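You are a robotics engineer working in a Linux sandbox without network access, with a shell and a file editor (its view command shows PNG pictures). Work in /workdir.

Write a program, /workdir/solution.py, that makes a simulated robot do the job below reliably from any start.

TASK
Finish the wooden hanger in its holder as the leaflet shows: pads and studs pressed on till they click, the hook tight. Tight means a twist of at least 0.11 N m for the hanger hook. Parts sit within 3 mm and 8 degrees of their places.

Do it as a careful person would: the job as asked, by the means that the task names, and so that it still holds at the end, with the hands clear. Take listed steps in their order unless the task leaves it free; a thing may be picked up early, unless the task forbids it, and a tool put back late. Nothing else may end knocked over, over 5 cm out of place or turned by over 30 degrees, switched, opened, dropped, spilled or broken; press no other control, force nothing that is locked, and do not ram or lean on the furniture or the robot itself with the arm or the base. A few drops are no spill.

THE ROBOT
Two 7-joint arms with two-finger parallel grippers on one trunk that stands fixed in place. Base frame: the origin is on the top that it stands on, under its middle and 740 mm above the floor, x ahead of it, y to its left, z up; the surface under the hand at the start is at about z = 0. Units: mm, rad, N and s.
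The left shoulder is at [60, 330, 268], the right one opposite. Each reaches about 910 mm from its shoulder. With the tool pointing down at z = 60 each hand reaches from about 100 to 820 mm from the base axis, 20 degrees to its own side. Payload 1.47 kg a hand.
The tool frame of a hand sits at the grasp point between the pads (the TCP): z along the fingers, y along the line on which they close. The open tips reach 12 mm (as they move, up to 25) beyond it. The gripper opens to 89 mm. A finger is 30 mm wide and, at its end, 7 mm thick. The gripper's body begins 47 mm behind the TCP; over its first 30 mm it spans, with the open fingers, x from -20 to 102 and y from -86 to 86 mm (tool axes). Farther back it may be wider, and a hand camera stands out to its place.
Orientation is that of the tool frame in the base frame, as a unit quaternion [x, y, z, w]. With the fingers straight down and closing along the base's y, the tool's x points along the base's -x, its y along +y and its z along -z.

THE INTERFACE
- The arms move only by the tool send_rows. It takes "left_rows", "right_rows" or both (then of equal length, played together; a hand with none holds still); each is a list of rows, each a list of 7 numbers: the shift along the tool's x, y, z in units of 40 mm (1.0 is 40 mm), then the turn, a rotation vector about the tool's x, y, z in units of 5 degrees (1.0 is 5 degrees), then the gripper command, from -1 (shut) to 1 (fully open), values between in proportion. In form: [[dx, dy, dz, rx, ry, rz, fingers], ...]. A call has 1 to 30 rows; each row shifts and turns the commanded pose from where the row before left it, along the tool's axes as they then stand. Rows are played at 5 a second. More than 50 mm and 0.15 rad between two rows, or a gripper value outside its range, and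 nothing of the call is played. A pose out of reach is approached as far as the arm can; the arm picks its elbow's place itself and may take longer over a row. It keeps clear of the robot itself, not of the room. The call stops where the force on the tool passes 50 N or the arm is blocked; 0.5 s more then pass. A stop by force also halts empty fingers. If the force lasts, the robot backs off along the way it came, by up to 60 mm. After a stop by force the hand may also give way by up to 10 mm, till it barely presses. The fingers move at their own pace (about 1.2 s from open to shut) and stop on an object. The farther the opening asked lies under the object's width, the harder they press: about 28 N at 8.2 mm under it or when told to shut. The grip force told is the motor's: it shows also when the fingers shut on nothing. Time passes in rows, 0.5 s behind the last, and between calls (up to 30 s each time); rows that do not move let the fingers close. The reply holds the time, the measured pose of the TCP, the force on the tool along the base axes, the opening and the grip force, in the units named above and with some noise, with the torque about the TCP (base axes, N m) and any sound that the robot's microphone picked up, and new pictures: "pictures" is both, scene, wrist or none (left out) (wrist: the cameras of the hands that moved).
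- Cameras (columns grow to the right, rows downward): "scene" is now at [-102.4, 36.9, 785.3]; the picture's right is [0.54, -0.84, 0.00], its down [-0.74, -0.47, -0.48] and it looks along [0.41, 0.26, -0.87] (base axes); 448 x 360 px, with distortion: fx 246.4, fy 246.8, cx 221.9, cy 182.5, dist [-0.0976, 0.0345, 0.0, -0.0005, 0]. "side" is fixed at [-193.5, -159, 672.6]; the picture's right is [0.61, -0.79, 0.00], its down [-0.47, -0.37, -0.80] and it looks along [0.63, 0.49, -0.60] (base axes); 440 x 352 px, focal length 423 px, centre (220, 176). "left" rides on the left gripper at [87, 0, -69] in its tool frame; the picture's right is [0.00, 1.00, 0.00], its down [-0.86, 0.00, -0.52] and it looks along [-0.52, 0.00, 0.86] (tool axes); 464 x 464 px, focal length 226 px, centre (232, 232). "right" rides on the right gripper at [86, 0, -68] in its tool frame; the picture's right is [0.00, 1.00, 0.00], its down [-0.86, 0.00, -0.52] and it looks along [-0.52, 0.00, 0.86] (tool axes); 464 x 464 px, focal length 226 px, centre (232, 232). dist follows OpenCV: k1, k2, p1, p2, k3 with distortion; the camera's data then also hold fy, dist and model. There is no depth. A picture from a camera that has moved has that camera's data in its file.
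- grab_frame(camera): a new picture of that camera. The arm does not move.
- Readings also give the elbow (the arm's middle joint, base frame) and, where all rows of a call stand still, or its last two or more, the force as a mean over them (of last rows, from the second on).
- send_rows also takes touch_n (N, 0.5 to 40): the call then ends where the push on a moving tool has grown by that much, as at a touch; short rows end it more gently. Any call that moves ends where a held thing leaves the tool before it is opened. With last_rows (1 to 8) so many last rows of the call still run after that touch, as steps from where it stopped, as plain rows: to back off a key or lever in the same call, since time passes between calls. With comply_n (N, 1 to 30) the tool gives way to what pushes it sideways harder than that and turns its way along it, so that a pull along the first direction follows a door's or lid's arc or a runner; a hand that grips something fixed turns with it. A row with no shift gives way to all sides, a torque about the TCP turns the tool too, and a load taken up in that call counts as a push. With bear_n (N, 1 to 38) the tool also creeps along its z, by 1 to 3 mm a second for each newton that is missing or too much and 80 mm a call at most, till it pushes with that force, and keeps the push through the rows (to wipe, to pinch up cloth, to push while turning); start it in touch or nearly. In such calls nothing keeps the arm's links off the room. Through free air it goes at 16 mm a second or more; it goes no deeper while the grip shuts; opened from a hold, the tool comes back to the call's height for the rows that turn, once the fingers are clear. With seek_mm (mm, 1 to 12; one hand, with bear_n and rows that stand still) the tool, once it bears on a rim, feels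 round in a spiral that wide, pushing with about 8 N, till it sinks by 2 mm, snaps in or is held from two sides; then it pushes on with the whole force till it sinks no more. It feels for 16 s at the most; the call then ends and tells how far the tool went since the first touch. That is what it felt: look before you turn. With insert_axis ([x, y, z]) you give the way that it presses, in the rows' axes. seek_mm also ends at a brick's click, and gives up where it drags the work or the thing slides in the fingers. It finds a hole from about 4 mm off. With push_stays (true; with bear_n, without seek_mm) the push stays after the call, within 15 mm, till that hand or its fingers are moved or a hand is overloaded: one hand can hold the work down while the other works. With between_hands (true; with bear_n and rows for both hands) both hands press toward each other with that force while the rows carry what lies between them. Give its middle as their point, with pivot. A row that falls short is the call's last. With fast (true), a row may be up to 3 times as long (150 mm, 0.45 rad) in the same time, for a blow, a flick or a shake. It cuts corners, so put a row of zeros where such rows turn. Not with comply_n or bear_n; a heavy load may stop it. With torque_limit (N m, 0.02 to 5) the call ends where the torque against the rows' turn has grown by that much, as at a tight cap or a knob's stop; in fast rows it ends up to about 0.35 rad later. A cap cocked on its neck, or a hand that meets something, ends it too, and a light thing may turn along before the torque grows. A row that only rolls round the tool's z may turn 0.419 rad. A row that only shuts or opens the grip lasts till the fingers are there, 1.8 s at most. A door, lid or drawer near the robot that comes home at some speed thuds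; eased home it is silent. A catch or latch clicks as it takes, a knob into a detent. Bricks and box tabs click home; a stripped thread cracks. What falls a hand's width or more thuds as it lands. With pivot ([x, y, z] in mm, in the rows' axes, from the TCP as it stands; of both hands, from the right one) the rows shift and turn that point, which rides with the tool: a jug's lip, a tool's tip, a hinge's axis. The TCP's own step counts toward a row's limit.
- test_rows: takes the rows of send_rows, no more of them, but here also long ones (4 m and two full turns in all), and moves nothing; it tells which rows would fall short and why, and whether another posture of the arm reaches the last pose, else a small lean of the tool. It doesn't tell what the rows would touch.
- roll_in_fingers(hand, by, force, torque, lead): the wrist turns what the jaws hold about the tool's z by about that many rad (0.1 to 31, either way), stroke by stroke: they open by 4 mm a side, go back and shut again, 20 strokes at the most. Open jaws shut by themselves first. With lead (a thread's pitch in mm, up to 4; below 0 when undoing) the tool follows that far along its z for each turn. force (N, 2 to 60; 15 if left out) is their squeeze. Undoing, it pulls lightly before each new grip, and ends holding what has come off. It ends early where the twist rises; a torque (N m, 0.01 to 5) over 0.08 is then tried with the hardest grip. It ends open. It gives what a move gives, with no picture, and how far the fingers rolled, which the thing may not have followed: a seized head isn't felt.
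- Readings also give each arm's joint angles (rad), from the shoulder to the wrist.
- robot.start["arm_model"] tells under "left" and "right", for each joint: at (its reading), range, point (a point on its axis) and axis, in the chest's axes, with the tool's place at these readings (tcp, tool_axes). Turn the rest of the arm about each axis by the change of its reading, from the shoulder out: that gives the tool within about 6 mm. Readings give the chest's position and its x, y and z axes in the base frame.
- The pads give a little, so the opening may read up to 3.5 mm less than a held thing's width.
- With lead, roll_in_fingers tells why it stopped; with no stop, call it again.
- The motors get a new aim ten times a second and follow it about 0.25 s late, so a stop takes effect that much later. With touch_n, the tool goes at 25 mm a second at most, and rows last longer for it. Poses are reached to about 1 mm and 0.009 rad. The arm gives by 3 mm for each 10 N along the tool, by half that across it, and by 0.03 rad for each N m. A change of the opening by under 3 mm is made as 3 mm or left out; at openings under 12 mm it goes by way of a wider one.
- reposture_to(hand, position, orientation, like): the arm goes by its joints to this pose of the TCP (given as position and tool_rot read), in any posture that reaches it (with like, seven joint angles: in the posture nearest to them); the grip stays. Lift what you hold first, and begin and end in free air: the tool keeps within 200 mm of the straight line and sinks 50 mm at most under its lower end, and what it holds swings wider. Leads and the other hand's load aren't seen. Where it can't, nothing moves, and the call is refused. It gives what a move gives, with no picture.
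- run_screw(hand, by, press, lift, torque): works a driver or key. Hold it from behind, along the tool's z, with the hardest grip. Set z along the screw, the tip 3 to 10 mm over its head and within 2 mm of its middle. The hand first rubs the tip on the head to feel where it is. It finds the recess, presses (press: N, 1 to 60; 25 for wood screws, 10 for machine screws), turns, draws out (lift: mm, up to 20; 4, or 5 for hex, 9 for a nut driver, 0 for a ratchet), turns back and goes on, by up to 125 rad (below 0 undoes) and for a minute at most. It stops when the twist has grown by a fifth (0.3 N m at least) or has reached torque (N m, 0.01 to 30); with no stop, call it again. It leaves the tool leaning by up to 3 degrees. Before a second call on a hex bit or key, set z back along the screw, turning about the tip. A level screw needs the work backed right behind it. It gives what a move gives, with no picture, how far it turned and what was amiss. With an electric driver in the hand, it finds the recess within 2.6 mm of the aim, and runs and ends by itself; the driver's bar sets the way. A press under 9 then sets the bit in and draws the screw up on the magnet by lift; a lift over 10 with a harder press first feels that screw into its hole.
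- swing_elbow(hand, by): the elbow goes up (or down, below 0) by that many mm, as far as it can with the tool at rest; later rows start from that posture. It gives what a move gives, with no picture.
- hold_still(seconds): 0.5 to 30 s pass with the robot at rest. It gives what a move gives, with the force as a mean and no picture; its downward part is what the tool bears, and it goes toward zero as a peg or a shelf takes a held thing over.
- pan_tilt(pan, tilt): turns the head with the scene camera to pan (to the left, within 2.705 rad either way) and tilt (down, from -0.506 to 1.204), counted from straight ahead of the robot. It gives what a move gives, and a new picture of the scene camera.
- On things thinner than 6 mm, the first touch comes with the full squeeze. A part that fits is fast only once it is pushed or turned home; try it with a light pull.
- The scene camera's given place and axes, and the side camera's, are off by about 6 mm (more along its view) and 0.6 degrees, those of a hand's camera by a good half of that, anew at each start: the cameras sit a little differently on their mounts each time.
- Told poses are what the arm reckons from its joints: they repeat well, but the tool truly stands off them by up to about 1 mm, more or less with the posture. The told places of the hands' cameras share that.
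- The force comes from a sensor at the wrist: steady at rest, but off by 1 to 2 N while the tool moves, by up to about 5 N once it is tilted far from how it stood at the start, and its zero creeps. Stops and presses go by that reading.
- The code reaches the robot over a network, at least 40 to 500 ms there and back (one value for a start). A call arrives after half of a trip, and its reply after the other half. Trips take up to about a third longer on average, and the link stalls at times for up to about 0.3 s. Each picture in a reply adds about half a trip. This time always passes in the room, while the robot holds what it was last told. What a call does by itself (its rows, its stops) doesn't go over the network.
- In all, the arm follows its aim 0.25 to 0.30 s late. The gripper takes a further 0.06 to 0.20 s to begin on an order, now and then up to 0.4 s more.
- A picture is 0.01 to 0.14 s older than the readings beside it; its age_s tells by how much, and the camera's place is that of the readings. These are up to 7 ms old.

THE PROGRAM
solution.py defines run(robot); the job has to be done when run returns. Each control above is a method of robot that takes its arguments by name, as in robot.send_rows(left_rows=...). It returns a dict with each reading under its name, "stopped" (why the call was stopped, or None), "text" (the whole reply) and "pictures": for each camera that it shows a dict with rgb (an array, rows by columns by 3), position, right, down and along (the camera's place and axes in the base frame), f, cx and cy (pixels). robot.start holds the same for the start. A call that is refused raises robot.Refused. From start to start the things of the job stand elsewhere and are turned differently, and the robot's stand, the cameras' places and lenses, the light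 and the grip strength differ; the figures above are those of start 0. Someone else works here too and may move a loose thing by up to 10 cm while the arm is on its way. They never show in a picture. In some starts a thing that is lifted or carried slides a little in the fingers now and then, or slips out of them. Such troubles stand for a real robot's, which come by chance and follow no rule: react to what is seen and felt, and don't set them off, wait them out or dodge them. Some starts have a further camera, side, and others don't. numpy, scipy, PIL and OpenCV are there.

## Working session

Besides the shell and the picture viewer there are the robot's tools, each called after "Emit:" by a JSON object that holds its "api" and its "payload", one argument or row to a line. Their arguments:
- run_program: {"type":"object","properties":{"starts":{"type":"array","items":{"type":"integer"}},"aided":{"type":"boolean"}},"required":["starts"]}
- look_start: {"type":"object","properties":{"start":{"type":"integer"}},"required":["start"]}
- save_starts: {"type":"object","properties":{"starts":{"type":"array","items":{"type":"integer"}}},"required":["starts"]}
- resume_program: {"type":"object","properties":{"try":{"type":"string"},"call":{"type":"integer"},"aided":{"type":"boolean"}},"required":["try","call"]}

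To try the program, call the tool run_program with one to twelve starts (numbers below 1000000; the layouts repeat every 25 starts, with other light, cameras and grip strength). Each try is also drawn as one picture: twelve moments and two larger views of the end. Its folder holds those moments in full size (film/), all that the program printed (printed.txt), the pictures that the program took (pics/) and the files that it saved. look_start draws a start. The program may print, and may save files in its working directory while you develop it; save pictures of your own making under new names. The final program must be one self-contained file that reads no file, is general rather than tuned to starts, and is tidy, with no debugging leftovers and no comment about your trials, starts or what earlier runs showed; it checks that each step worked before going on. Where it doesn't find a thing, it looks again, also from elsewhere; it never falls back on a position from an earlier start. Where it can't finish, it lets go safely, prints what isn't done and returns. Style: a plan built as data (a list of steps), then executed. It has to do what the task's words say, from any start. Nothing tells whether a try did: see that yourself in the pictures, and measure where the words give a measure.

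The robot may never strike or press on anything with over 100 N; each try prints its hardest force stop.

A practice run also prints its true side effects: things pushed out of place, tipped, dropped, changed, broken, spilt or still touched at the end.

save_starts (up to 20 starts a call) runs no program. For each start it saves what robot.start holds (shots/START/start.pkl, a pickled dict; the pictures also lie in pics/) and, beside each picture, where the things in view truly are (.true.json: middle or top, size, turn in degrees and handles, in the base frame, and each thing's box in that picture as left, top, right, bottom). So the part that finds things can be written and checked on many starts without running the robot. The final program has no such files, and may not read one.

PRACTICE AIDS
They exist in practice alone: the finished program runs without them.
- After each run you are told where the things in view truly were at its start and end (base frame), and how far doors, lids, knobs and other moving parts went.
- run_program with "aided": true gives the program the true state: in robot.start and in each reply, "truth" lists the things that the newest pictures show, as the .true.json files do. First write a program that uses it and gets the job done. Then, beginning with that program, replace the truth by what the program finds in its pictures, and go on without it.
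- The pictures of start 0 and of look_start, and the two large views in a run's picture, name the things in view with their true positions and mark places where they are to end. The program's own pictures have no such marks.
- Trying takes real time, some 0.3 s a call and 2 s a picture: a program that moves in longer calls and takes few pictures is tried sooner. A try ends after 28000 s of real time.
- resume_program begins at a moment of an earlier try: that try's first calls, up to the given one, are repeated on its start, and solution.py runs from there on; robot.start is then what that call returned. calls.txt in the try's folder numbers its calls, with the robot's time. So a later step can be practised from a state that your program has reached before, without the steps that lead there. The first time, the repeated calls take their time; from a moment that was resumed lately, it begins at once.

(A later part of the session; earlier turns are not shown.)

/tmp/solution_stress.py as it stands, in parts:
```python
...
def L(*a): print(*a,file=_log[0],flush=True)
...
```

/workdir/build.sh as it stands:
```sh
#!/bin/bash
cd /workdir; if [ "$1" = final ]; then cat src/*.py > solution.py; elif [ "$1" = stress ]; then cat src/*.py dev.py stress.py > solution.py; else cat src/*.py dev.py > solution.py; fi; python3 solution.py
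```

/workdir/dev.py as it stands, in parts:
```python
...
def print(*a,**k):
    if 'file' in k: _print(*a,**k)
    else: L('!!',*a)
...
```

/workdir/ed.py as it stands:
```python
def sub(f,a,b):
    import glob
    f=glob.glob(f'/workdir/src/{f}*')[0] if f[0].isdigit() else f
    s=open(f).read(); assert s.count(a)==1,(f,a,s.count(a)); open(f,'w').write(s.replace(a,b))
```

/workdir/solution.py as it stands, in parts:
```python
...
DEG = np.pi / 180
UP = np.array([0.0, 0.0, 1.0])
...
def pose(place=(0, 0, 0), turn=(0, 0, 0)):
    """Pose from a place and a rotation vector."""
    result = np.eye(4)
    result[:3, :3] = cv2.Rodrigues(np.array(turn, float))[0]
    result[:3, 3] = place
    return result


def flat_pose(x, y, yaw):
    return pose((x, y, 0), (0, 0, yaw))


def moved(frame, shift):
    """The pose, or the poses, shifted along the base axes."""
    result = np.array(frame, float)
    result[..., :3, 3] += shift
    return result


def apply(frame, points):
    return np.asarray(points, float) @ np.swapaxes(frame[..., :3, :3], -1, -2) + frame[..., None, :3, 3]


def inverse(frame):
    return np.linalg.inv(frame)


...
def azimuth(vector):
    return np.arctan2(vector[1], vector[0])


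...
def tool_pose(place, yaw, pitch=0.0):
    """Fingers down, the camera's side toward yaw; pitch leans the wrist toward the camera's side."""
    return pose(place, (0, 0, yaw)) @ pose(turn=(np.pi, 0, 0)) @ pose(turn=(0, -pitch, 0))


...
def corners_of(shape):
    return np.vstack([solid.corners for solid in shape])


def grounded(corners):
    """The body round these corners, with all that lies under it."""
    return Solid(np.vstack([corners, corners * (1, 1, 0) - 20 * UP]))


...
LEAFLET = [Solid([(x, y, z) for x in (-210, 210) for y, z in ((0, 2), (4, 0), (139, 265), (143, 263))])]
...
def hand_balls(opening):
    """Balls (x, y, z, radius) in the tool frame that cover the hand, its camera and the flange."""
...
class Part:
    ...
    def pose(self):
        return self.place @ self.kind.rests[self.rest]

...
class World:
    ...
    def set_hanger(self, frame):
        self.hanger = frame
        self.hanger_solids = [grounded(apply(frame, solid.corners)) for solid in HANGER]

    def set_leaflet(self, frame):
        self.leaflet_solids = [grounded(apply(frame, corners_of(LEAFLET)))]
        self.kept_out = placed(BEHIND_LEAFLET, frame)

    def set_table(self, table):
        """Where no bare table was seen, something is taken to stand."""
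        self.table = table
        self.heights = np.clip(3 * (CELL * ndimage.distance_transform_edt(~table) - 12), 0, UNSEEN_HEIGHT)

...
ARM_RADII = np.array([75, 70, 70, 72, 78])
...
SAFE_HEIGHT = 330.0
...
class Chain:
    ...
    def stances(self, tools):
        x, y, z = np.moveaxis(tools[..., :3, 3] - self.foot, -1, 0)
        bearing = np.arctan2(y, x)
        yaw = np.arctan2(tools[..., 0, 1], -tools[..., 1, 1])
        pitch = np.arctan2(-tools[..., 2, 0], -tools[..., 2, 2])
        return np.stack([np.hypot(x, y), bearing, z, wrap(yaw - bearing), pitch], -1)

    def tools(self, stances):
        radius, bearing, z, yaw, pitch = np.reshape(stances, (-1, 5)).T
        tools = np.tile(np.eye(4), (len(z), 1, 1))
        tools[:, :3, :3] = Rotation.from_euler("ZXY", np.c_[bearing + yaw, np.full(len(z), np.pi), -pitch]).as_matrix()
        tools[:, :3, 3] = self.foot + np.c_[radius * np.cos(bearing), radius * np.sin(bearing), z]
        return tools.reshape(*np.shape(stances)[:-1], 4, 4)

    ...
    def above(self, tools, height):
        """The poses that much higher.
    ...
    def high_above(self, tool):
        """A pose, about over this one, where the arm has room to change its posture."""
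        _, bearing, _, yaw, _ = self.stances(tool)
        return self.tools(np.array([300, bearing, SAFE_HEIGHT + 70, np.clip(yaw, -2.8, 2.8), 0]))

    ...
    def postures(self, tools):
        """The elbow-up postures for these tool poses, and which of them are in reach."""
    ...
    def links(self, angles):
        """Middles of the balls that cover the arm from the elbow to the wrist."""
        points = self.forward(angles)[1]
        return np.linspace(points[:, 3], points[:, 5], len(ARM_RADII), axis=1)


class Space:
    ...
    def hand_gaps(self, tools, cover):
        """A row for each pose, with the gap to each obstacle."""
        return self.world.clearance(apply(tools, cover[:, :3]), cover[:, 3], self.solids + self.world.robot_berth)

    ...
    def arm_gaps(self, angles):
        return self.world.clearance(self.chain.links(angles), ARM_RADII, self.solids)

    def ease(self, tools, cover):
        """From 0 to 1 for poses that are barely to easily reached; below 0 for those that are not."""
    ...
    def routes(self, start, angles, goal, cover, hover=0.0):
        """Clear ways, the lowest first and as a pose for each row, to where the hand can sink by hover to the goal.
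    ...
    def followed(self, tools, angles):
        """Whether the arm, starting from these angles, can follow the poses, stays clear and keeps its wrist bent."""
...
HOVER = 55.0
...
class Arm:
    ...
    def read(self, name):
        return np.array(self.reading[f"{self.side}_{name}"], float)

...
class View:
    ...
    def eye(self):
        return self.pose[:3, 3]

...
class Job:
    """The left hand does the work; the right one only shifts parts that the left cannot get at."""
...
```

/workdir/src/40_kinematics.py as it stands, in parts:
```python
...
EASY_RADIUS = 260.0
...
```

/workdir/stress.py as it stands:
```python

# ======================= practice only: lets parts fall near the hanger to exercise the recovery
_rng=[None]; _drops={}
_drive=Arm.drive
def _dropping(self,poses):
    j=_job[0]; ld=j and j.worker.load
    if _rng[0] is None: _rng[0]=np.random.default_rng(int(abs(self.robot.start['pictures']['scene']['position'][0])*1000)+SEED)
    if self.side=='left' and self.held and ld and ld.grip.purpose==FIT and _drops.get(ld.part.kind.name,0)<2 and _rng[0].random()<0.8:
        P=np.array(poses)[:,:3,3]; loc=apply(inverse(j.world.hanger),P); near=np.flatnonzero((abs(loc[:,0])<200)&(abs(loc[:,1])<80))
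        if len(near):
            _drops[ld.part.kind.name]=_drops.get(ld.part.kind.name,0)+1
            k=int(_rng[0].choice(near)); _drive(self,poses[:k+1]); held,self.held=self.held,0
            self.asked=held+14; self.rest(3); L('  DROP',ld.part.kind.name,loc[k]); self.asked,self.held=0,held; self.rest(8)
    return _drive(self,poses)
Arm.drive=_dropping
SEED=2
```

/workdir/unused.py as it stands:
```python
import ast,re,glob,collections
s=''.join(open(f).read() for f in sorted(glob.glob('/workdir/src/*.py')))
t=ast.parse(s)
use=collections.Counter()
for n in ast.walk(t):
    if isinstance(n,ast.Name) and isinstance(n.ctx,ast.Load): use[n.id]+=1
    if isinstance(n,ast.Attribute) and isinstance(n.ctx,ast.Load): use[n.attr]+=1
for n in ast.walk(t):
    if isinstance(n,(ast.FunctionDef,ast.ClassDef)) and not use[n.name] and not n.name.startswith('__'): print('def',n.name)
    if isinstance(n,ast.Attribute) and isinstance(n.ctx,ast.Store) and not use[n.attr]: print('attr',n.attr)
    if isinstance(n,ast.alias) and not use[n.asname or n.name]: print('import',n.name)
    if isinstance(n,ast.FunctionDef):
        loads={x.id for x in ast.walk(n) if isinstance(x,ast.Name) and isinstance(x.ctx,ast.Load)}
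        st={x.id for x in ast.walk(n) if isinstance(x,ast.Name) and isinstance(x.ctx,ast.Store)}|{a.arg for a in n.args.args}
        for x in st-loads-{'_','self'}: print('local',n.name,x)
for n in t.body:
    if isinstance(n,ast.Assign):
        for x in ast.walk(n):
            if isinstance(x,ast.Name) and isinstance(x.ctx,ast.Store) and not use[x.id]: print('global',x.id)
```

```bash
cd /workdir && cmp solution.py final_057.py && cat dev.py | head -70 && cat src/*.py > solution.py && cat >> solution.py <<'EOF'


def run(robot):
    job = Job(robot)
    for hand in (job.helper, job.worker):
        arm = hand.arm
        print(arm.side, arm.read("joint angles"), arm.chain.stances(arm.tool).round(3), arm.chain.stances(hand.parking).round(3))
        print(arm.chain.low, arm.chain.high)
    arm = job.helper.arm
    space = job.helper.space()
    print("followed", space.followed([job.helper.parking] * 3, arm.read("joint angles")))
    print("routes", len(list(space.routes(job.helper.parking, arm.read("joint angles"), job.helper.parking, hand_balls(89)))))
    print("routes", len(list(space.routes(arm.aim, arm.read("joint angles"), job.helper.parking, hand_balls(89)))))
EOF
```

```text
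# ======================= development wrapper (not part of the final program)
import pickle,time,traceback
np.set_printoptions(suppress=True,linewidth=220,precision=1)
_log=[None]; _n=[0]; _job=[None]
def L(*a): print(*a,file=_log[0],flush=True)
_print=print
def print(*a,**k):
    if 'file' in k: _print(*a,**k)
    else: L('!!',*a)
def _fp(T): return np.r_[T[:2,3],azimuth(T[:,0])/DEG]
def _d(c,t): s=c.stances(t); return f'r{s[0]:.0f}b{s[1]/DEG:.0f}z{s[2]:.0f}y{s[3]/DEG:.0f}p{s[4]/DEG:.0f}'
def _wrap(cls,name,after=None,before=None):
    f=getattr(cls,name)
    def g(self,*a,**k):
        if before: before(self,*a,**k)
        r=f(self,*a,**k)
        if after: after(self,r,*a,**k)
        return r
    setattr(cls,name,g)
def _tr(arm,kind,near):
    T=[t for t in arm.reading.get('truth',[]) if t['name'].split()[-1]==kind.name.split()[-1]]
    t=min(T,key=lambda t:np.linalg.norm(t['centre']-near),default=None)
    return (t['centre'],t['yaw'],t['tilt']) if t else ''
def _shot(self,view):
    j=_job[0]; w=self.world; ld=j.worker.load or j.helper.load; view.n=_n[0]
    pickle.dump(dict(self.arm.reading,mount=self.mount.copy(),hanger=w.hanger,table=np.packbits(w.table),leaf=[s.corners for s in w.leaflet_solids],parts=[(p.kind.name,p.rest,p.place,p.fitted) for p in w.parts],
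        load=ld and (ld.part.kind.name,ld.part.rest,ld.grip.tool,ld.drop)),open(f'snap{_n[0]:03d}.pkl','wb')); _n[0]+=1
    if ld: L('  held',view.n,self.arm.tool[:3,3],self.arm.opening,_tr(self.arm,ld.part.kind,self.arm.tool[:3,3]))
_wrap(Eyes,'shoot',_shot)
_wrap(Eyes,'learn_table',lambda s,r:(L('hanger',_fp(s.world.hanger),[(t['centre'],t['yaw']) for t in s.arm.reading.get('truth',[]) if 'wooden' in t['name']],'mount',s.mount[:3,3],(turn_between(np.eye(4),s.mount)/DEG).round(2).tolist())))
_wrap(Eyes,'gather_parts',lambda s,r,v:L('parts',[x.n for x in v],*[f'{p.kind.name} {p.rest} {_fp(p.place).round()} {p.support:.2f};' for p in s.world.parts if not p.fitted]))
_wrap(Eyes,'find_again',lambda s,r,p,v,near=None:L(' see',[x.n for x in v],r,p.kind.name,p.rest,_fp(p.place),round(p.support,2),'?'*int(p.doubtful),_tr(s.arm,p.kind,p.middle)))
_wrap(Eyes,'sighting',lambda s,r,p,v,near=None:r or len(v)>1 or near is None or L(' see',[v[0].n],'False blind',_tr(s.arm,p.kind,p.middle)))
_wrap(Hand,'approach',before=lambda s,m:L(f't={s.arm.reading["time_s"]}',s.arm.side,['FIT','TURN','SHIFT','OLL'][m.grip.purpose],m.part.kind.name,_d(s.arm.chain,m.pick),'w',m.grip.width,m.grip.opening,'->',_d(s.arm.chain,m.drop),_fp(m.target)))
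def _played(s,r,poses,pictures='none',**o):
    R=s.reading; ld=_job[0].worker.load; fit=ld and ld.grip.purpose==FIT; touch='force on the tool changed' in str(r)
    if 'out of reach' in R['text']: L('   REACH',_d(s.chain,poses[-1]),s.read('joint angles'))
    if touch and (ld and not fit and abs((s.tool-ld.drop)[2,3])<2.5 or o.get('touch_n')==3): return
    if r or 'bear_n' in o or 'heard' in R or ('torque_limit' in o and np.linalg.norm(s.read('wrist_force'))>2):
        L('   ',*[k[:4]+str(round(v,1)) for k,v in o.items()],(s.tool-ld.drop)[:3,3]@_job[0].world.hanger[:3,:3] if ld else s.tool[:3,3],'F',s.read('wrist_force'),'o',s.opening,R.get('heard',''),'' if touch else str(r or '').split('):')[-1][:16],'FORCESTOP'*('passed its limit' in str(r)))
def _wrapf(name,after):
    f=globals()[name]
    def g(*a,**k):
        r=f(*a,**k); after(r,*a,**k); return r
    globals()[name]=g
_wrap(Arm,'weigh',lambda a,r:L('    play',round(r,1),'held',a.held,a.opening))
_wrapf('feel_top',lambda r,*a:L('    top',round(r,1)))
_wrapf('tighten',lambda r,arm,u,pl:L('    TIGHT',r,round(arm.read('ft_torque')[2]-u,3),round(turn_to_plane(arm.tool,pl)/DEG,1)))
_wrap(Arm,'play',_played)
def _reaches(s,r,poses,objection=None):
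    if not r and not objection:
        o=poses[:-1][::-(len(poses) // 29 + 1)][::-1] + poses[-1:]; t=s.robot.test_rows(**s.rows(o))["text"]; t=t[t.index('(row ')+5:]
        L('  short',s.side,_d(s.chain,o[int(t.split(':')[0])-1]),'of',len(o),t[:90],'goal',_d(s.chain,o[-1]))
_wrap(Arm,'reaches',_reaches)
_wrap(Arm,'admits',lambda s,r,t,o:r or L('  veto',s.side,_d(s.chain,t),o))
def _re(s,r):
    sw=s.chain.elbow_swing(s.read('joint angles')[None])[0]/DEG
    if max(sw,s._sw)>55: L('  elbow',f'{s._sw:.0f}>{sw:.0f}',_d(s.chain,s.aim),s.reading[s.side+'_joint angles'])
_wrap(Arm,'raise_elbow',_re,lambda s:setattr(s,'_sw',s.chain.elbow_swing(s.read('joint angles')[None])[0]/DEG))
_wrap(Arm,'reposture',lambda s,r,g,twist=0:L('  reposture',s.side,r,_d(s.chain,g)))
_wrap(Hand,'carry',lambda s,r:s.eyes.shoot() if s.load.grip.purpose==FIT else None)
_wrap(Hand,'unload',before=lambda s:s.arm.held or L('  slip at',s.arm.tool[:3,3],_d(s.arm.chain,s.arm.tool)))
_wrap(Job,'prepare',before=lambda s:_job.__setitem__(0,s))
_run=run
def run(robot):
    _log[0]=open('log.txt','w'); t=time.process_time()
    if 'scene' not in robot.start['pictures']:
        for c in('scene','left'): robot.start['pictures'].update(robot.grab_frame(camera=c)['pictures'])
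```

Emit:
{"api": "resume_program", "payload": {
  "try": "059_start106",
  "call": 482,
  "aided": true
}}

```text
start 106: the program crashed; ended at 944 s after 0 calls; force stops 0; side effects: none; picture: runs/060_start106/film.png
truly, at the start (base frame, mm): size ring middle [357.0, 301.0, 8.0], turned 165.0 degrees; shoulder pad middle [307.0, 686.0, 15.0], turned -161.0 degrees; strap stud middle [151.0, 605.0, 8.0], turned 130.0 degrees; shoulder pad middle [381.0, 245.0, 15.0], turned 112.0 degrees; strap stud middle [211.0, 641.0, 8.0], turned 96.0 degrees; hanger hook middle [363.0, 537.0, 7.0], turned -178.0 degrees; small blue t-shirt middle [417.0, -29.0, 24.0], its own corners (two of the hem, then the upper outer ends) [[401.0, -6.0, 2.0], [360.0, 39.0, 3.0], [381.0, 48.0, 4.0], [472.0, -75.0, 1.0]], the middle of its top edge [427.0, 91.0, 2.0], 26% lying open
truly, at the end (base frame, mm): size ring middle [420.0, 499.0, 118.0], turned -115.0 degrees; shoulder pad middle [424.0, 624.0, 53.0], turned -92.0 degrees; strap stud middle [418.0, 433.0, 91.0], turned -39.0 degrees; shoulder pad middle [416.0, 376.0, 53.0], turned 88.0 degrees; strap stud middle [422.0, 567.0, 91.0], turned 30.0 degrees; hanger hook middle [420.0, 500.0, 167.0], turned -91.0 degrees; small wooden hanger middle [420.0, 500.0, 75.0], turned -92.0 degrees; hanger leaflet middle [592.0, 421.0, 133.0], turned -102.0 degrees; folded orange t-shirt middle [381.0, -370.0, 30.0], turned -90.0 degrees; folded white t-shirt middle [388.0, -376.0, 10.0], turned -93.0 degrees; cedar block middle [172.0, -579.0, 9.0], turned -99.0 degrees; wool soap middle [62.0, -576.0, 10.0], turned -85.0 degrees
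Traceback (most recent call last):
  File "solution.py", line 1998, in run
    job = Job(robot)
  File "solution.py", line 1899, in __init__
    self.world = World(left.chain.foot, right.chain.foot, mast=robot.start["pictures"]["scene"]["position"])
                                                               ~~~~~~~~~~~~~~~~~~~~~~~^^^^^^^^^
KeyError: 'scene'
```

```bash
cd /workdir && cat src/*.py > solution.py && cat >> solution.py <<'EOF'


def run(robot):
    import pickle
    robot.start['pictures'].update(robot.grab_frame(camera='scene')['pictures'])
    robot.start['pictures'].update(robot.grab_frame(camera='left')['pictures'])
    pickle.dump(robot.start, open('st.pkl', 'wb'))
    job = Job(robot)
    for hand in (job.helper, job.worker):
        arm = hand.arm
        print(arm.side, arm.read("joint angles"), arm.chain.stances(arm.tool).round(3), arm.chain.stances(hand.parking).round(3))
    arm = job.helper.arm
    space = job.helper.space()
    print("followed", space.followed([job.helper.parking] * 3, arm.read("joint angles")))
    print("routes", len(list(space.routes(job.helper.parking, arm.read("joint angles"), job.helper.parking, hand_balls(89)))))
    print("routes", len(list(space.routes(arm.aim, arm.read("joint angles"), job.helper.parking, hand_balls(89)))))
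EOF
grep -n "BEHIND_LEAFLET\|^LEAFLET" src/*.py
```

```text
src/10_shapes.py:93:LEAFLET = [Solid([(x, y, z) for x in (-210, 210) for y, z in ((0, 2), (4, 0), (139, 265), (143, 263))])]
src/10_shapes.py:94:BEHIND_LEAFLET = [Solid(apply(flat_pose(0, 185, yaw), box((-900, 900), (0, 600), (0, 1200)).corners))
src/30_world.py:36:        self.kept_out = placed(BEHIND_LEAFLET, frame)
```

Emit:
{"api": "resume_program", "payload": {
  "try": "059_start106",
  "call": 482,
  "aided": true
}}

```text
start 106: the program ran to its end; ended at 944 s after 2 calls; force stops 0; side effects: none; picture: runs/061_start106/film.png
truly, at the start (base frame, mm): size ring middle [357.0, 301.0, 8.0], turned 165.0 degrees; shoulder pad middle [307.0, 686.0, 15.0], turned -161.0 degrees; strap stud middle [151.0, 605.0, 8.0], turned 130.0 degrees; shoulder pad middle [381.0, 245.0, 15.0], turned 112.0 degrees; strap stud middle [211.0, 641.0, 8.0], turned 96.0 degrees; hanger hook middle [363.0, 537.0, 7.0], turned -178.0 degrees; small blue t-shirt middle [417.0, -29.0, 24.0], its own corners (two of the hem, then the upper outer ends) [[401.0, -6.0, 2.0], [360.0, 39.0, 3.0], [381.0, 48.0, 4.0], [472.0, -75.0, 1.0]], the middle of its top edge [427.0, 91.0, 2.0], 26% lying open
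truly, at the end (base frame, mm): size ring middle [420.0, 499.0, 118.0], turned -115.0 degrees; shoulder pad middle [424.0, 624.0, 53.0], turned -92.0 degrees; strap stud middle [418.0, 433.0, 91.0], turned -39.0 degrees; shoulder pad middle [416.0, 376.0, 53.0], turned 88.0 degrees; strap stud middle [422.0, 567.0, 91.0], turned 30.0 degrees; hanger hook middle [420.0, 500.0, 167.0], turned -91.0 degrees; small wooden hanger middle [420.0, 500.0, 75.0], turned -92.0 degrees; hanger leaflet middle [592.0, 421.0, 133.0], turned -102.0 degrees; folded orange t-shirt middle [381.0, -370.0, 30.0], turned -90.0 degrees; folded white t-shirt middle [388.0, -376.0, 10.0], turned -93.0 degrees; cedar block middle [172.0, -579.0, 9.0], turned -99.0 degrees; wool soap middle [62.0, -576.0, 10.0], turned -85.0 degrees
right [ 0.056 -0.651 -0.286  2.297 -0.171  1.473 -1.733] [ 2.99606e+02 -3.48000e-01  3.29100e+02  1.92200e+00 -1.00000e-03] [300.     -0.349 330.      1.92   -0.   ]
left [ 2.126  0.297 -2.616  2.253  0.159  1.147 -2.185] [ 3.98264e+02  4.40000e-01  2.46000e+02 -2.05100e+00  6.00000e-03] [480.      1.745 400.      0.     -0.   ]
followed True
routes 12
routes 12
```

```bash
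cd /workdir && ./build.sh final && cmp solution.py final_057.py && cmp solution.py runs/059_start106/solution.py && echo restored; sed -n 85,100p src/10_shapes.py; cat > t12.py <<'EOF'
import pickle
from solution import *
class R: pass
r=R(); r.start=pickle.load(open('runs/061_start106/st.pkl','rb'))
job=Job(r); arm=job.helper.arm; q=arm.read("joint angles")
for yaw in (-99,-100,-101,-102,-103,-104,-105):
    f=flat_pose(592,421,yaw*DEG)@pose((0,-71,0))
    job.world.set_leaflet(f)
    s=job.helper.space(); P=job.helper.parking
    print(yaw,'hand',s.hand_gaps(P[None],hand_balls(89)).round(0),'arm',s.arm_gaps(q[None]).round(1),'followed',s.followed([P]*3,q),'routes',len(list(s.routes(P,q,P,hand_balls(89)))))
EOF
python3 t12.py
```

```text
restored
PINS = [lathe((110, 4.5), (126, 4.5)), lathe((126, 3), (138, 3))] + [
    lathe((z, 2.5), (z + 7, 2.5), at=(side * x, 0)) for side in (-1, 1) for x, z in ((67, 78), (124, 50))]
PLATE_TOP, JAWS_TOP = 12.0, 50.0
HOLDER = [box((-160, 160), (-35, 35), (0, PLATE_TOP))] + [
    box((-70, 70), (6.5 * side, 22.5 * side), (PLATE_TOP, JAWS_TOP)) for side in (-1, 1)]
HANGER = BOARD + PINS + HOLDER

# The leaflet's frame: like the hanger's, from the middle of its lower edge. What lies behind it is kept out of.
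LEAFLET = [Solid([(x, y, z) for x in (-210, 210) for y, z in ((0, 2), (4, 0), (139, 265), (143, 263))])]
BEHIND_LEAFLET = [Solid(apply(flat_pose(0, 185, yaw), box((-900, 900), (0, 600), (0, 1200)).corners))
                  for yaw in (-0.2, 0.2)]

# An arm's foot with its plugs, the head's mast, and roughly the room round them that the robot keeps its hands out of.
FOOT = [lathe((0, 64), (9, 64)), lathe((0, 52), (330, 67)), box((-115, 0), (-30, 30), (0, 70))]
MAST = [lathe((0, 90), (900, 90))]
BERTH = 12.0
-99 hand [[ 10. -29.  10.  10.  10.  10.  10.  10.  10.]] arm [[10. 10. 10. 10.]] followed True routes 10
-100 hand [[ 10. -31.  10.  10.  10.  10.  10.  10.  10.]] arm [[10. 10. 10. 10.]] followed True routes 10
-101 hand [[ 10. -34.  10.  10.  10.  10.  10.  10.  10.]] arm [[10. 10. 10. 10.]] followed True routes 10
-102 hand [[ 10. -45.  10.  10.  10.  10.  10.  10.  10.]] arm [[10.  2. 10. 10.]] followed True routes 10
-103 hand [[ 10. -48.  10.  10.  10.  10.  10.  10.  10.]] arm [[ 10.  -12.8  10.   10. ]] followed False routes 0
-104 hand [[ 10. -51.  10.  10.  10.  10.  10.  10.  10.]] arm [[ 10.  -27.5  10.   10. ]] followed False routes 0
-105 hand [[ 10. -54.  10.  10.  10.  10.  10.  10.  10.]] arm [[ 10.  -42.1  10.   10. ]] followed False routes 0
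```

```bash
cd /workdir && python3 - <<'EOF'
from ed import sub
sub('40', """        return (self.arm_gaps(np.vstack(track)) > np.minimum(0, self.arm_gaps(track[0]) - 1)).all()""",
"""        gaps = self.arm_gaps(np.vstack(track))
        return (gaps > np.minimum(0, gaps[:2].min(0) - 1)).all()""")
EOF
./build.sh final && diff final_057.py solution.py; cat >> t12.py <<'EOF'
    G=tool_pose((200,150,30),0.6)
    print('   out to the table',len(list(s.routes(P,q,G,hand_balls(40),HOVER))), 'back', len(list(s.routes(arm.chain.above(G,HOVER),arm.chain.postures(arm.chain.above(G,HOVER)[None])[0][0],P,hand_balls(40)))))
EOF
python3 t12.py
```

```text
735c735,736
<         return (self.arm_gaps(np.vstack(track)) > np.minimum(0, self.arm_gaps(track[0]) - 1)).all()
---
>         gaps = self.arm_gaps(np.vstack(track))
>         return (gaps > np.minimum(0, gaps[:2].min(0) - 1)).all()
-99 hand [[ 10. -29.  10.  10.  10.  10.  10.  10.  10.]] arm [[10. 10. 10. 10.]] followed True routes 10
   out to the table 0 back 7
-100 hand [[ 10. -31.  10.  10.  10.  10.  10.  10.  10.]] arm [[10. 10. 10. 10.]] followed True routes 10
   out to the table 0 back 7
-101 hand [[ 10. -34.  10.  10.  10.  10.  10.  10.  10.]] arm [[10. 10. 10. 10.]] followed True routes 10
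   out to the table 0 back 7
-102 hand [[ 10. -45.  10.  10.  10.  10.  10.  10.  10.]] arm [[10.  2. 10. 10.]] followed True routes 10
   out to the table 0 back 4
-103 hand [[ 10. -48.  10.  10.  10.  10.  10.  10.  10.]] arm [[ 10.  -12.8  10.   10. ]] followed True routes 10
   out to the table 0 back 0
-104 hand [[ 10. -51.  10.  10.  10.  10.  10.  10.  10.]] arm [[ 10.  -27.5  10.   10. ]] followed True routes 10
   out to the table 0 back 0
-105 hand [[ 10. -54.  10.  10.  10.  10.  10.  10.  10.]] arm [[ 10.  -42.1  10.   10. ]] followed True routes 10
   out to the table 0 back 0
```

```bash
cd /workdir && cat > t13.py <<'EOF'
import pickle,glob,re
from solution import *
class R: pass
r=R(); r.start=pickle.load(open('runs/061_start106/st.pkl','rb'))
W={}
for d in sorted(glob.glob('runs/*_start*'),reverse=True):
    s=int(d.split('start')[1])%25
    f=sorted(glob.glob(d+'/snap*.pkl'))
    if s in W or len(f)<20: continue
    z=pickle.load(open(f[-1],'rb'))
    if z.get('leaf') and 'table' in z: W[s]=dict(leaf=z['leaf'],table=z['table'],hanger=z['hanger'])
pickle.dump(W,open('worlds.pkl','wb')); print(sorted(W)); print(W[6]['leaf'][0].round()); print(grounded(apply(flat_pose(0,0,0), corners_of(LEAFLET))).corners)
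EOF
python3 t13.py; grep -n "def learn_table" -A42 src/70_eyes.py
```

```text
[0, 1, 2, 3, 4, 5, 6, 7, 8, 9, 10, 11, 12, 13, 14, 15, 16, 17, 18, 19, 20, 21, 22, 23, 24]
[[542. 646.   2.]
 [678. 618. 265.]
 [682. 617. 263.]
 [458. 234.   2.]
 [594. 206. 265.]
 [598. 206. 263.]
 [542. 646. -20.]
 [682. 617. -20.]
 [458. 234. -20.]
 [598. 206. -20.]]
[[-210.    0.    2.]
 [-210.  139.  265.]
 [-210.  143.  263.]
 [ 210.    0.    2.]
 [ 210.  139.  265.]
 [ 210.  143.  263.]
 [-210.    0.  -20.]
 [-210.  143.  -20.]
 [ 210.    0.  -20.]
 [ 210.  143.  -20.]]
75:    def learn_table(self):
76-        """Finds the hanger, the leaflet, the bare table and the parts, and corrects the camera's mount."""
77-        world, views = self.world, self.survey()
78-        leeway = [10, 10, 0.05] + MOUNT_LEEWAY
79-        frame = find_hanger(views)
80-        if frame is None:
81-            raise Trouble("the hanger was not found")
82-        world.set_hanger(fit_hanger(views, frame, world.robot_solids, leeway, (4, 2.5, 1.5, 1)))
83-        leaflet = find_leaflet(views, world)
84-        if leaflet is None:
85-            raise Trouble("the leaflet was not found")
86-        world.set_leaflet(leaflet)
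87-        world.set_table(find_table(views, world, leaflet))
88-        views += self.hanger_views()
89-        screens = world.robot_solids + world.leaflet_solids
90-        world.set_hanger(fit_hanger(views, world.hanger, screens, leeway, (3, 2, 1.2, 1)))
91-        if not self.gather_parts(views):
92-            self.gather_parts(views + self.survey())
93-
94-    def gather_parts(self, views):
95-        """Replaces what is known of the loose parts by what these views show; tells whether they show all."""
96-        world = self.world
97-        for view in views:
98-            view.sort_colours(world)
99-        world.parts = [part for part in world.parts if part.fitted]
100-        for kind, least in SEARCH_ORDER:
101-            if world.missing(kind):
102-                found = [part for part in find_parts(kind, views, world.parts) if part.support > least]
103-                world.parts += found[:world.missing(kind)]
104-        return not any(world.missing(kind) for kind, _ in SEARCH_ORDER)
105-
106-    def sighting(self, part, views, near=None):
107-        """A part like this one that the views show beside the other parts, near a point or round about; or None.
108-
109-        Less support is asked of a single view, and of a part on the holder, which may lie askew.
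110-        """
111-        found = find_parts(part.kind, views, [other for other in self.world.parts if other is not part], near)
112-        least = part.kind.sure * (0.9 if len(views) == 1 or part.raised else 1)
113-        alike = (seen for seen in found if seen.support > least and np.linalg.norm(seen.middle - part.middle) < 250)
114-        return next(alike, None)
115-
116-    def find_again(self, part, views, near=None):
117-        """Moves the part to its sighting; tells whether there is one."""
```

```bash
cd /workdir && cat > t14.py <<'EOF'
import pickle,sys
from solution import *
class R: pass
r=R(); r.start=pickle.load(open('runs/061_start106/st.pkl','rb'))
W=pickle.load(open('worlds.pkl','rb'))
parks=eval(sys.argv[1])
for s in sorted(W):
    job=Job(r); w=job.world; c=job.helper.arm.chain; L=W[s]['leaf'][0]
    w.set_hanger(W[s]['hanger']); w.set_leaflet(flat_pose(*(L[0,:2]+L[3,:2])/2,azimuth(L[3]-L[0])))
    w.set_table(np.unpackbits(W[s]['table'])[:w.table.size].reshape(w.table.shape).astype(bool))
    sp=job.helper.space(); out=[]
    for p in parks:
        P=c.tools(np.array(p)*(1,DEG,1,DEG,1)); q=c.postures(P[None])[0][0]; t=''
        for place in ((120,225,40),(150,280,40)):
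          for yaw in (-2.6,-1.5,1.5,2.6):
            st=c.stances(tool_pose(place,0)); st[3]=yaw; G=c.tools(st); cover=hand_balls(40)
            if sp.ease(G[None],cover)[0]<=0: t+='.'; continue
            O=c.above(G,HOVER)
            a=next(sp.routes(P,q,G,cover,HOVER),None) is not None
            if not a:
                H=c.high_above(G)
                a=2*(next(sp.routes(P,q,c.high_above(P),cover),None) is not None and next(sp.routes(H,c.postures(H[None])[0][0],G,cover,HOVER),None) is not None)
            b=next(sp.routes(O,c.postures(O[None])[0][0],P,cover),None) is not None
            t+='+' if a==1 and b else 'r' if a and b else 'X'
        out.append(f"{t} h{sp.hand_gaps(P[None],hand_balls(89)).min():4.0f} a{sp.arm_gaps(q[None]).min():4.0f}")
    print(f'{s:2d}',' | '.join(out))
EOF
time python3 t14.py "[(300,-20,330,110,0),(280,10,330,110,0),(260,0,330,130,0)]"
```

```text
 0 ........ h -58 a  10 | ........ h  10 a  10 | ........ h  10 a  10
 1 ........ h  10 a  10 | ........ h  10 a  10 | ........ h  10 a  10
 2 ........ h -31 a  10 | ........ h  10 a  10 | ........ h  10 a  10
 3 ........ h  10 a  10 | ........ h  10 a  10 | ........ h  10 a  10
 4 ........ h  10 a  10 | ........ h  10 a  10 | ........ h  10 a  10
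 5 ........ h -11 a  10 | ........ h  10 a  10 | ........ h  10 a  10
 6 ........ h -49 a -16 | ........ h  -8 a  10 | ........ h -14 a  10
 7 ........ h -57 a  10 | ........ h  10 a  10 | ........ h  10 a  10
 8 ........ h  10 a  10 | ........ h  10 a  10 | ........ h  10 a  10
 9 ........ h  10 a  10 | ........ h  10 a  10 | ........ h  10 a  10
10 ........ h  10 a  10 | ........ h  10 a  10 | ........ h  10 a  10
11 ........ h  10 a  10 | ........ h  10 a  10 | ........ h  10 a  10
12 ........ h  10 a  10 | ........ h  10 a  10 | ........ h  10 a  10
13 ........ h  10 a  10 | ........ h  10 a  10 | ........ h  10 a  10
14 ........ h  10 a  10 | ........ h  10 a  10 | ........ h  10 a  10
15 ........ h  10 a  10 | ........ h  10 a  10 | ........ h  10 a  10
16 ........ h  10 a  10 | ........ h  10 a  10 | ........ h  10 a  10
17 ........ h  10 a  10 | ........ h  10 a  10 | ........ h  10 a  10
18 ........ h  10 a  10 | ........ h  10 a  10 | ........ h  10 a  10
19 ........ h -33 a  10 | ........ h  10 a  10 | ........ h  10 a  10
20 ........ h  10 a  10 | ........ h  10 a  10 | ........ h  10 a  10
21 ........ h -18 a  10 | ........ h  10 a  10 | ........ h  10 a  10
22 ........ h -23 a  10 | ........ h  10 a  10 | ........ h  10 a  10
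23 ........ h   6 a  10 | ........ h  10 a  10 | ........ h  10 a  10
24 ........ h  -1 a  10 | ........ h  10 a  10 | ........ h  10 a  10
real	0m5.527s
user	0m5.365s
sys	0m0.147s
```

```bash
cd /workdir && sed -i 's/((120,225,40),(150,280,40))/((90,150,40),(190,190,40))/; s/(-2.6,-1.5,1.5,2.6)/(-2.6,-1.8,1.8,2.6)/' t14.py && time python3 t14.py "[(300,-20,330,110,0),(280,10,330,110,0),(260,0,330,130,0)]"
```

```text
 0 XXX+XX++ h -58 a  10 | ++++++++ h  10 a  10 | ++++++++ h  10 a  10
 1 ++++++++ h  10 a  10 | ++++++++ h  10 a  10 | ++++++++ h  10 a  10
 2 XXX+++++ h -31 a  10 | ++++++++ h  10 a  10 | ++++++++ h  10 a  10
 3 ++++++++ h  10 a  10 | ++++++++ h  10 a  10 | ++++++++ h  10 a  10
 4 ++++++++ h  10 a  10 | ++++++++ h  10 a  10 | ++++++++ h  10 a  10
 5 XXX+XX++ h -11 a  10 | ++++++++ h  10 a  10 | ++++++++ h  10 a  10
 6 XXXXXXXX h -49 a -16 | ++++++++ h  -8 a  10 | X+X+++++ h -14 a  10
 7 XXX+XX++ h -57 a  10 | ++++++++ h  10 a  10 | ++++++++ h  10 a  10
 8 ++++++++ h  10 a  10 | ++++++++ h  10 a  10 | ++++++++ h  10 a  10
 9 ++++++++ h  10 a  10 | ++++++++ h  10 a  10 | ++++++++ h  10 a  10
10 ++++++++ h  10 a  10 | ++++++++ h  10 a  10 | ++++++++ h  10 a  10
11 ++++++++ h  10 a  10 | ++++++++ h  10 a  10 | ++++++++ h  10 a  10
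12 ++++++++ h  10 a  10 | ++++++++ h  10 a  10 | ++++++++ h  10 a  10
13 ++++++++ h  10 a  10 | ++++++++ h  10 a  10 | ++++++++ h  10 a  10
14 ++++++++ h  10 a  10 | ++++++++ h  10 a  10 | ++++++++ h  10 a  10
15 ++++++++ h  10 a  10 | ++++++++ h  10 a  10 | ++++++++ h  10 a  10
16 ++++++++ h  10 a  10 | ++++++++ h  10 a  10 | ++++++++ h  10 a  10
17 ++++++++ h  10 a  10 | ++++++++ h  10 a  10 | ++++++++ h  10 a  10
18 ++++++++ h  10 a  10 | ++++++++ h  10 a  10 | ++++++++ h  10 a  10
19 XXX+X+++ h -33 a  10 | ++++++++ h  10 a  10 | ++++++++ h  10 a  10
20 ++++++++ h  10 a  10 | ++++++++ h  10 a  10 | ++++++++ h  10 a  10
21 XXX+XX++ h -18 a  10 | ++++++++ h  10 a  10 | ++++++++ h  10 a  10
22 XXX+XX++ h -23 a  10 | ++++++++ h  10 a  10 | ++++++++ h  10 a  10
23 XX++++++ h   6 a  10 | ++++++++ h  10 a  10 | ++++++++ h  10 a  10
24 XXX+XX++ h  -1 a  10 | ++++++++ h  10 a  10 | ++++++++ h  10 a  10
real	1m50.809s
user	1m52.925s
sys	0m0.159s
```

```bash
cd /workdir && sed -n 1,74p src/70_eyes.py; sed -n 116,164p src/70_eyes.py; ls shots | wc -l
```

```text
# ---------------------------------------------------------------- looking with a hand's camera

# The order in which a survey picks out the parts, with the support needed. The hook's nut looks much like a stud.
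SEARCH_ORDER = [(PAD, 0.5), (RING, 0.5), (STUD, 0.78), (HOOK, 0.5), (STUD, 0.62)]
# Radius, bearing, yaw and pitch (degrees) of the stances from which the table is surveyed.
SURVEY = [(270, 85, 0, -8), (270, 40, 0, -12), (270, -5, 0, -12), (270, -50, 0, -12),
          (290, -45, -110, 5), (250, 0, -160, 0), (280, 45, 110, 5)]
MOUNT_LEEWAY = [3] * 3 + [0.01] * 3


class Eyes:
    def __init__(self, arm, world):
        self.arm, self.world, self.mount = arm, world, np.eye(4)
        self.lens = apply(inverse(arm.tool), [arm.reading["pictures"][arm.side]["position"]])[0]
        self.surveys = 0

    def shoot(self):
        self.arm.rest(1, pictures="wrist")
        view = View(self.arm.reading["pictures"][self.arm.side], self.arm.tool, self.arm.opening, self.mount)
        view.sort_colours(self.world)
        return view

    def look_at(self, point, distance, unlike=(), yaw=None):
        """A view of the point from a clear place near by: from another side than other views, or with this yaw."""
        arm, space = self.arm, Space(self.arm.chain, self.world)
        choices = np.array(list(itertools.product(ALL_ROUND, (-15, 0, 15, 30), (1, 1.3, 1.7, 2.2)))) * (DEG, DEG, 1)
        sight = np.array([-np.sin(20 * DEG), 0, np.cos(20 * DEG)])
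        tools = np.array([tool_pose(point, way, pitch) @ pose(-self.lens - far * distance * sight)
                          for way, pitch, far in choices])
        eyes = apply(tools, [self.lens])[:, 0]
        rays = unit(eyes - point)
        costs = arm.chain.effort(arm.aim, tools) + 3 * choices[:, 2]
        pale_backdrop = self.world.leaflet_solids + self.world.robot_solids
        for aside in (10 * heading(way * np.pi / 2) for way in range(4)):
            costs += 1.5 * (cast(self.world.screens(), point + aside, rays)[0] < choices[:, 2] * distance)
            costs += 1.5 * (cast(pale_backdrop, point + aside + 8 * UP, -rays)[0] < 60)
        for view in unlike:
            costs += 12 * np.maximum(0, rays @ unit(view.eye - point) - np.cos(45 * DEG))
        if yaw is not None:
            costs += 4 * np.abs(wrap(choices[:, 0] - yaw)) + 2 * np.abs(choices[:, 1])
        cover = np.vstack([hand_balls(opening) for opening in np.linspace(0, WIDE_OPEN, 4)])
        costs[(space.ease(tools, cover) < 0.8) | (space.hand_gaps(moved(tools, -25 * UP), cover).min(1) < 5)] = np.inf
        for index in [index for index in np.argsort(costs)[:12:3] if np.isfinite(costs[index])]:
            try:
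                arm.travel(tools[index], space)
            except NoWay:
                continue
            return self.shoot()
        raise Trouble("found no place to look from")

    def survey(self):
        """Views from high above; each survey takes them from other places."""
        swerve = (0, 14, -14, 7, -7)[self.surveys % 5]
        self.surveys += 1
        views = []
        for radius, bearing, yaw, pitch in SURVEY:
            stance = np.array([radius + 2 * swerve, (bearing + swerve) * DEG, SAFE_HEIGHT, yaw * DEG, pitch * DEG])
            try:
                self.arm.travel(self.arm.chain.tools(stance), Space(self.arm.chain, self.world))
            except NoWay:
                continue
            if not views:
                self.arm.fingers(WIDE_OPEN)
            views.append(self.shoot())
        if not views:
            raise Trouble("could not survey the table")
        return views

    def hanger_views(self):
        hanger = self.world.hanger
        yaws = azimuth(hanger[:, 0]) + np.array([2, 1, 0, -1]) * np.pi / 2
        return [self.look_at(hanger[:3, 3] + 140 * UP + 15 * heading(yaw), 150, yaw=yaw) for yaw in yaws]

    def find_again(self, part, views, near=None):
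        """Moves the part to its sighting; tells whether there is one."""
        seen = self.sighting(part, views, near)
        if seen:
            part.rest, part.place, part.support, part.doubtful = seen.rest, seen.place, seen.support, seen.doubtful
        return seen is not None

    def examine(self, part):
        """Takes close views of the part's place until they leave no doubt how it lies; tells whether it is there.

        Glare or a like background can hide it from some sides, so a few views that do not show it are left out.
        """
        blind = []
        while len(blind) < (3 if part.views else 2):
            if len(part.views) >= 2:
                there = self.find_again(part, part.views, part.middle)
                if not (there and part.doubtful and len(part.views) < 4):
                    return there
            view = self.look_at(part.middle, 165 + part.kind.height / 2, unlike=part.views + blind)
            (part.views if self.sighting(part, [view], part.middle) else blind).append(view)
        part.views += blind
        return False

    def study(self, part):
        """Finds how the part lies. If it has gone, looks round for it."""
        for attempts_left in (2, 1, 0):
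            if self.examine(part):
                return
            views, part.views = part.views, []
            if not (attempts_left and (self.find_again(part, views[-1:])
                                       or self.find_again(part, [self.look_at(part.middle, 340, unlike=views)]))):
                break
        self.world.parts.remove(part)
        raise Trouble(f"the {part.kind.name} is not where it was")

    def confirm(self, part):
        """A last look before gripping: whether the part still lies as it did."""
        before, view = replace(part), self.shoot()
        patch = Patch(view, view.plain, part.kind.colour, part.middle, part.kind.radius, part.corners)
        drawn = patch.draw(part.kind.shape, part.pose)
        shown = (drawn * patch.valid).sum()
        gone = shown > 0.3 * drawn.sum() and (drawn * patch.score).sum() < 0.2 * shown
        part.views = part.views[-3:] + [view]
        there = not gone and self.find_again(part, part.views, part.middle)
        if not there or np.linalg.norm((part.place - before.place)[:2, 3]) > 2.5:
            part.views = [view]
            return False
        part.place = part.turned_like(before.place)
        return part.lies_like(before, 10 * DEG)
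25
```

```bash
cd /workdir && cat > t15.py <<'EOF'
import pickle,glob,json
from solution import *
class R: pass
parks=[(300,-20,330,110,0),(280,10,330,110,0),(270,5,330,110,0)]
cover=hand_balls(89); bad=[0]*3
files=sorted(glob.glob('shots/*/start.pkl'))
for f in files:
    r=R(); r.start=pickle.load(open(f,'rb')); job=Job(r); a=job.helper.arm; sp=job.helper.space()
    for k,p in enumerate(parks):
        P=a.chain.tools(np.array(p)*(1,DEG,1,DEG,1))
        bad[k]+=next(sp.routes(a.aim,a.read('joint angles'),P,cover),None) is None
print(len(files),'starts; no first route',bad)
# every pose of the left hand at which it took a picture in the last 25 tries
cam=np.eye(4); cam[:3,:3]=np.array([[0,1,0],[-.856,0,-.517],[-.517,0,.856]]).T; cam[:3,3]=(87,0,-69)
T=[]
for f in glob.glob('runs/05[789]_*/pics/*_left.json'):
    j=json.load(open(f)); C=pose(j['position']); C[:3,:3]=np.array([j['right'],j['down'],j['along']]).T; T.append(C@inverse(cam))
T=np.array(T); L=apply(T,cover[:,:3]); print(len(T),'poses; least y',(L[...,1]-cover[:,3]).min().round(),T[:,1,3].min().round())
c=a.chain
for p in parks:
    P=c.tools(np.array(p)*(1,DEG,1,DEG,1)); q=c.postures(P[None])[0]
    B=np.vstack([np.c_[apply(P,cover[:,:3]),cover[:,3]],np.c_[c.links(q)[0],ARM_RADII]])
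    g=[(np.linalg.norm(l[:,None]-B[:,:3],axis=2)-B[:,3]-cover[:,3,None]).min() for l in L]
    print(p,'most y',(B[:,1]+B[:,3]).max().round(),'least gaps',np.sort(g)[:4].round())
EOF
python3 t15.py
```

```text
25 starts; no first route [1, 1, 1]
1450 poses; least y -276.0 -80.0
(300, -20, 330, 110, 0) most y -212.0 least gaps [120. 154. 156. 166.]
(280, 10, 330, 110, 0) most y -176.0 least gaps [24. 26. 37. 47.]
(270, 5, 330, 110, 0) most y -197.0 least gaps [25. 42. 54. 62.]
```

```bash
cd /workdir && python3 - <<'EOF'
from ed import sub
sub('40', """            for middle in ([], [(eased[0] + eased[1]) / 2], eased, drawn_in, *swerving):""",
"""            unturned = [[np.array([EASY_RADIUS, (first[1] + last[1]) / 2, *end[2:]])] for end in eased]
            for middle in ([], [(eased[0] + eased[1]) / 2], eased, drawn_in, *swerving, *unturned):""")
EOF
./build.sh final; sed -i 's/^parks=.*/parks=[(300,-20,330,110,0),(280,-20,330,110,0),(280,-15,330,110,0)]/' t15.py; python3 t15.py & python3 t14.py "[(300,-20,330,110,0),(280,-20,330,110,0),(280,-15,330,110,0)]" | grep -v "^.. ++++++++ h  10"; wait
```

```text
25 starts; no first route [1, 1, 1]
1450 poses; least y -276.0 -80.0
(300, -20, 330, 110, 0) most y -212.0 least gaps [120. 154. 156. 166.]
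(280, -20, 330, 110, 0) most y -206.0 least gaps [103. 145. 154. 157.]
(280, -15, 330, 110, 0) most y -218.0 least gaps [ 87. 123. 135. 138.]
 0 XX++XX++ h -58 a  10 | ++++++++ h -38 a  10 | ++++++++ h -28 a  10
 2 ++++++++ h -31 a  10 | ++++++++ h -11 a  10 | ++++++++ h  -4 a  10
 5 ++++++++ h -11 a  10 | ++++++++ h   9 a  10 | ++++++++ h  10 a  10
 6 XXXXXXXX h -49 a -16 | XXX+XX++ h -43 a   4 | XXXXXXXX h -69 a   6
 7 XXX+XX++ h -57 a  10 | ++++++++ h -38 a  10 | ++++++++ h -27 a  10
19 r+++++++ h -33 a  10 | r+++++++ h -13 a  10 | r+++++++ h  -9 a  10
21 rr++++++ h -18 a  10 | rr++++++ h   2 a  10 | rr++++++ h   3 a  10
22 ++++++++ h -23 a  10 | ++++++++ h  -3 a  10 | ++++++++ h   0 a  10
23 ++++++++ h   6 a  10 | ++++++++ h  10 a  10 | ++++++++ h  10 a  10
24 r+++++++ h  -1 a  10 | r+++++++ h  10 a  10 | ++++++++ h  10 a  10
```

```bash
cd /workdir && python3 - <<'EOF'
from ed import sub
sub('80', "parking=(300, -20 * DEG, SAFE_HEIGHT, 110 * DEG, 0)", "parking=(280, -20 * DEG, SAFE_HEIGHT, 110 * DEG, 0)")
EOF
./build.sh final; cat > t16.py <<'EOF'
import pickle,glob
from solution import *
class R: pass
cover=hand_balls(89)
for f in sorted(glob.glob('shots/*/start.pkl')):
    r=R(); r.start=pickle.load(open(f,'rb')); job=Job(r); a=job.helper.arm; sp=job.helper.space(); c=a.chain; q=a.read('joint angles')
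    if next(sp.routes(a.aim,q,job.helper.parking,cover),None) is None:
        print(f,c.stances(a.aim).round(2),q)
        for H in (c.high_above(a.aim), moved(a.aim,(400-a.aim[2,3])*UP)):
            print(' way up',next(sp.routes(a.aim,q,H,cover),None) is not None)
EOF
python3 t16.py; python3 unused.py; awk 'length>120' solution.py; diff final_057.py solution.py; cp solution.py final_062.py
```

```text
shots/9/start.pkl [373.8   -0.   325.5   -3.14   0.  ] [ 1.08  -0.588 -0.812  2.098 -0.419  1.482 -2.742]
 way up True
 way up True
def run
721c721,722
<             for middle in ([], [(eased[0] + eased[1]) / 2], eased, drawn_in, *swerving):
---
>             unturned = [[np.array([EASY_RADIUS, (first[1] + last[1]) / 2, *end[2:]])] for end in eased]
>             for middle in ([], [(eased[0] + eased[1]) / 2], eased, drawn_in, *swerving, *unturned):
735c736,737
<         return (self.arm_gaps(np.vstack(track)) > np.minimum(0, self.arm_gaps(track[0]) - 1)).all()
---
>         gaps = self.arm_gaps(np.vstack(track))
>         return (gaps > np.minimum(0, gaps[:2].min(0) - 1)).all()
1901c1903
<         self.helper = Hand(right, left, self.world, parking=(300, -20 * DEG, SAFE_HEIGHT, 110 * DEG, 0))
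---
>         self.helper = Hand(right, left, self.world, parking=(280, -20 * DEG, SAFE_HEIGHT, 110 * DEG, 0))
```

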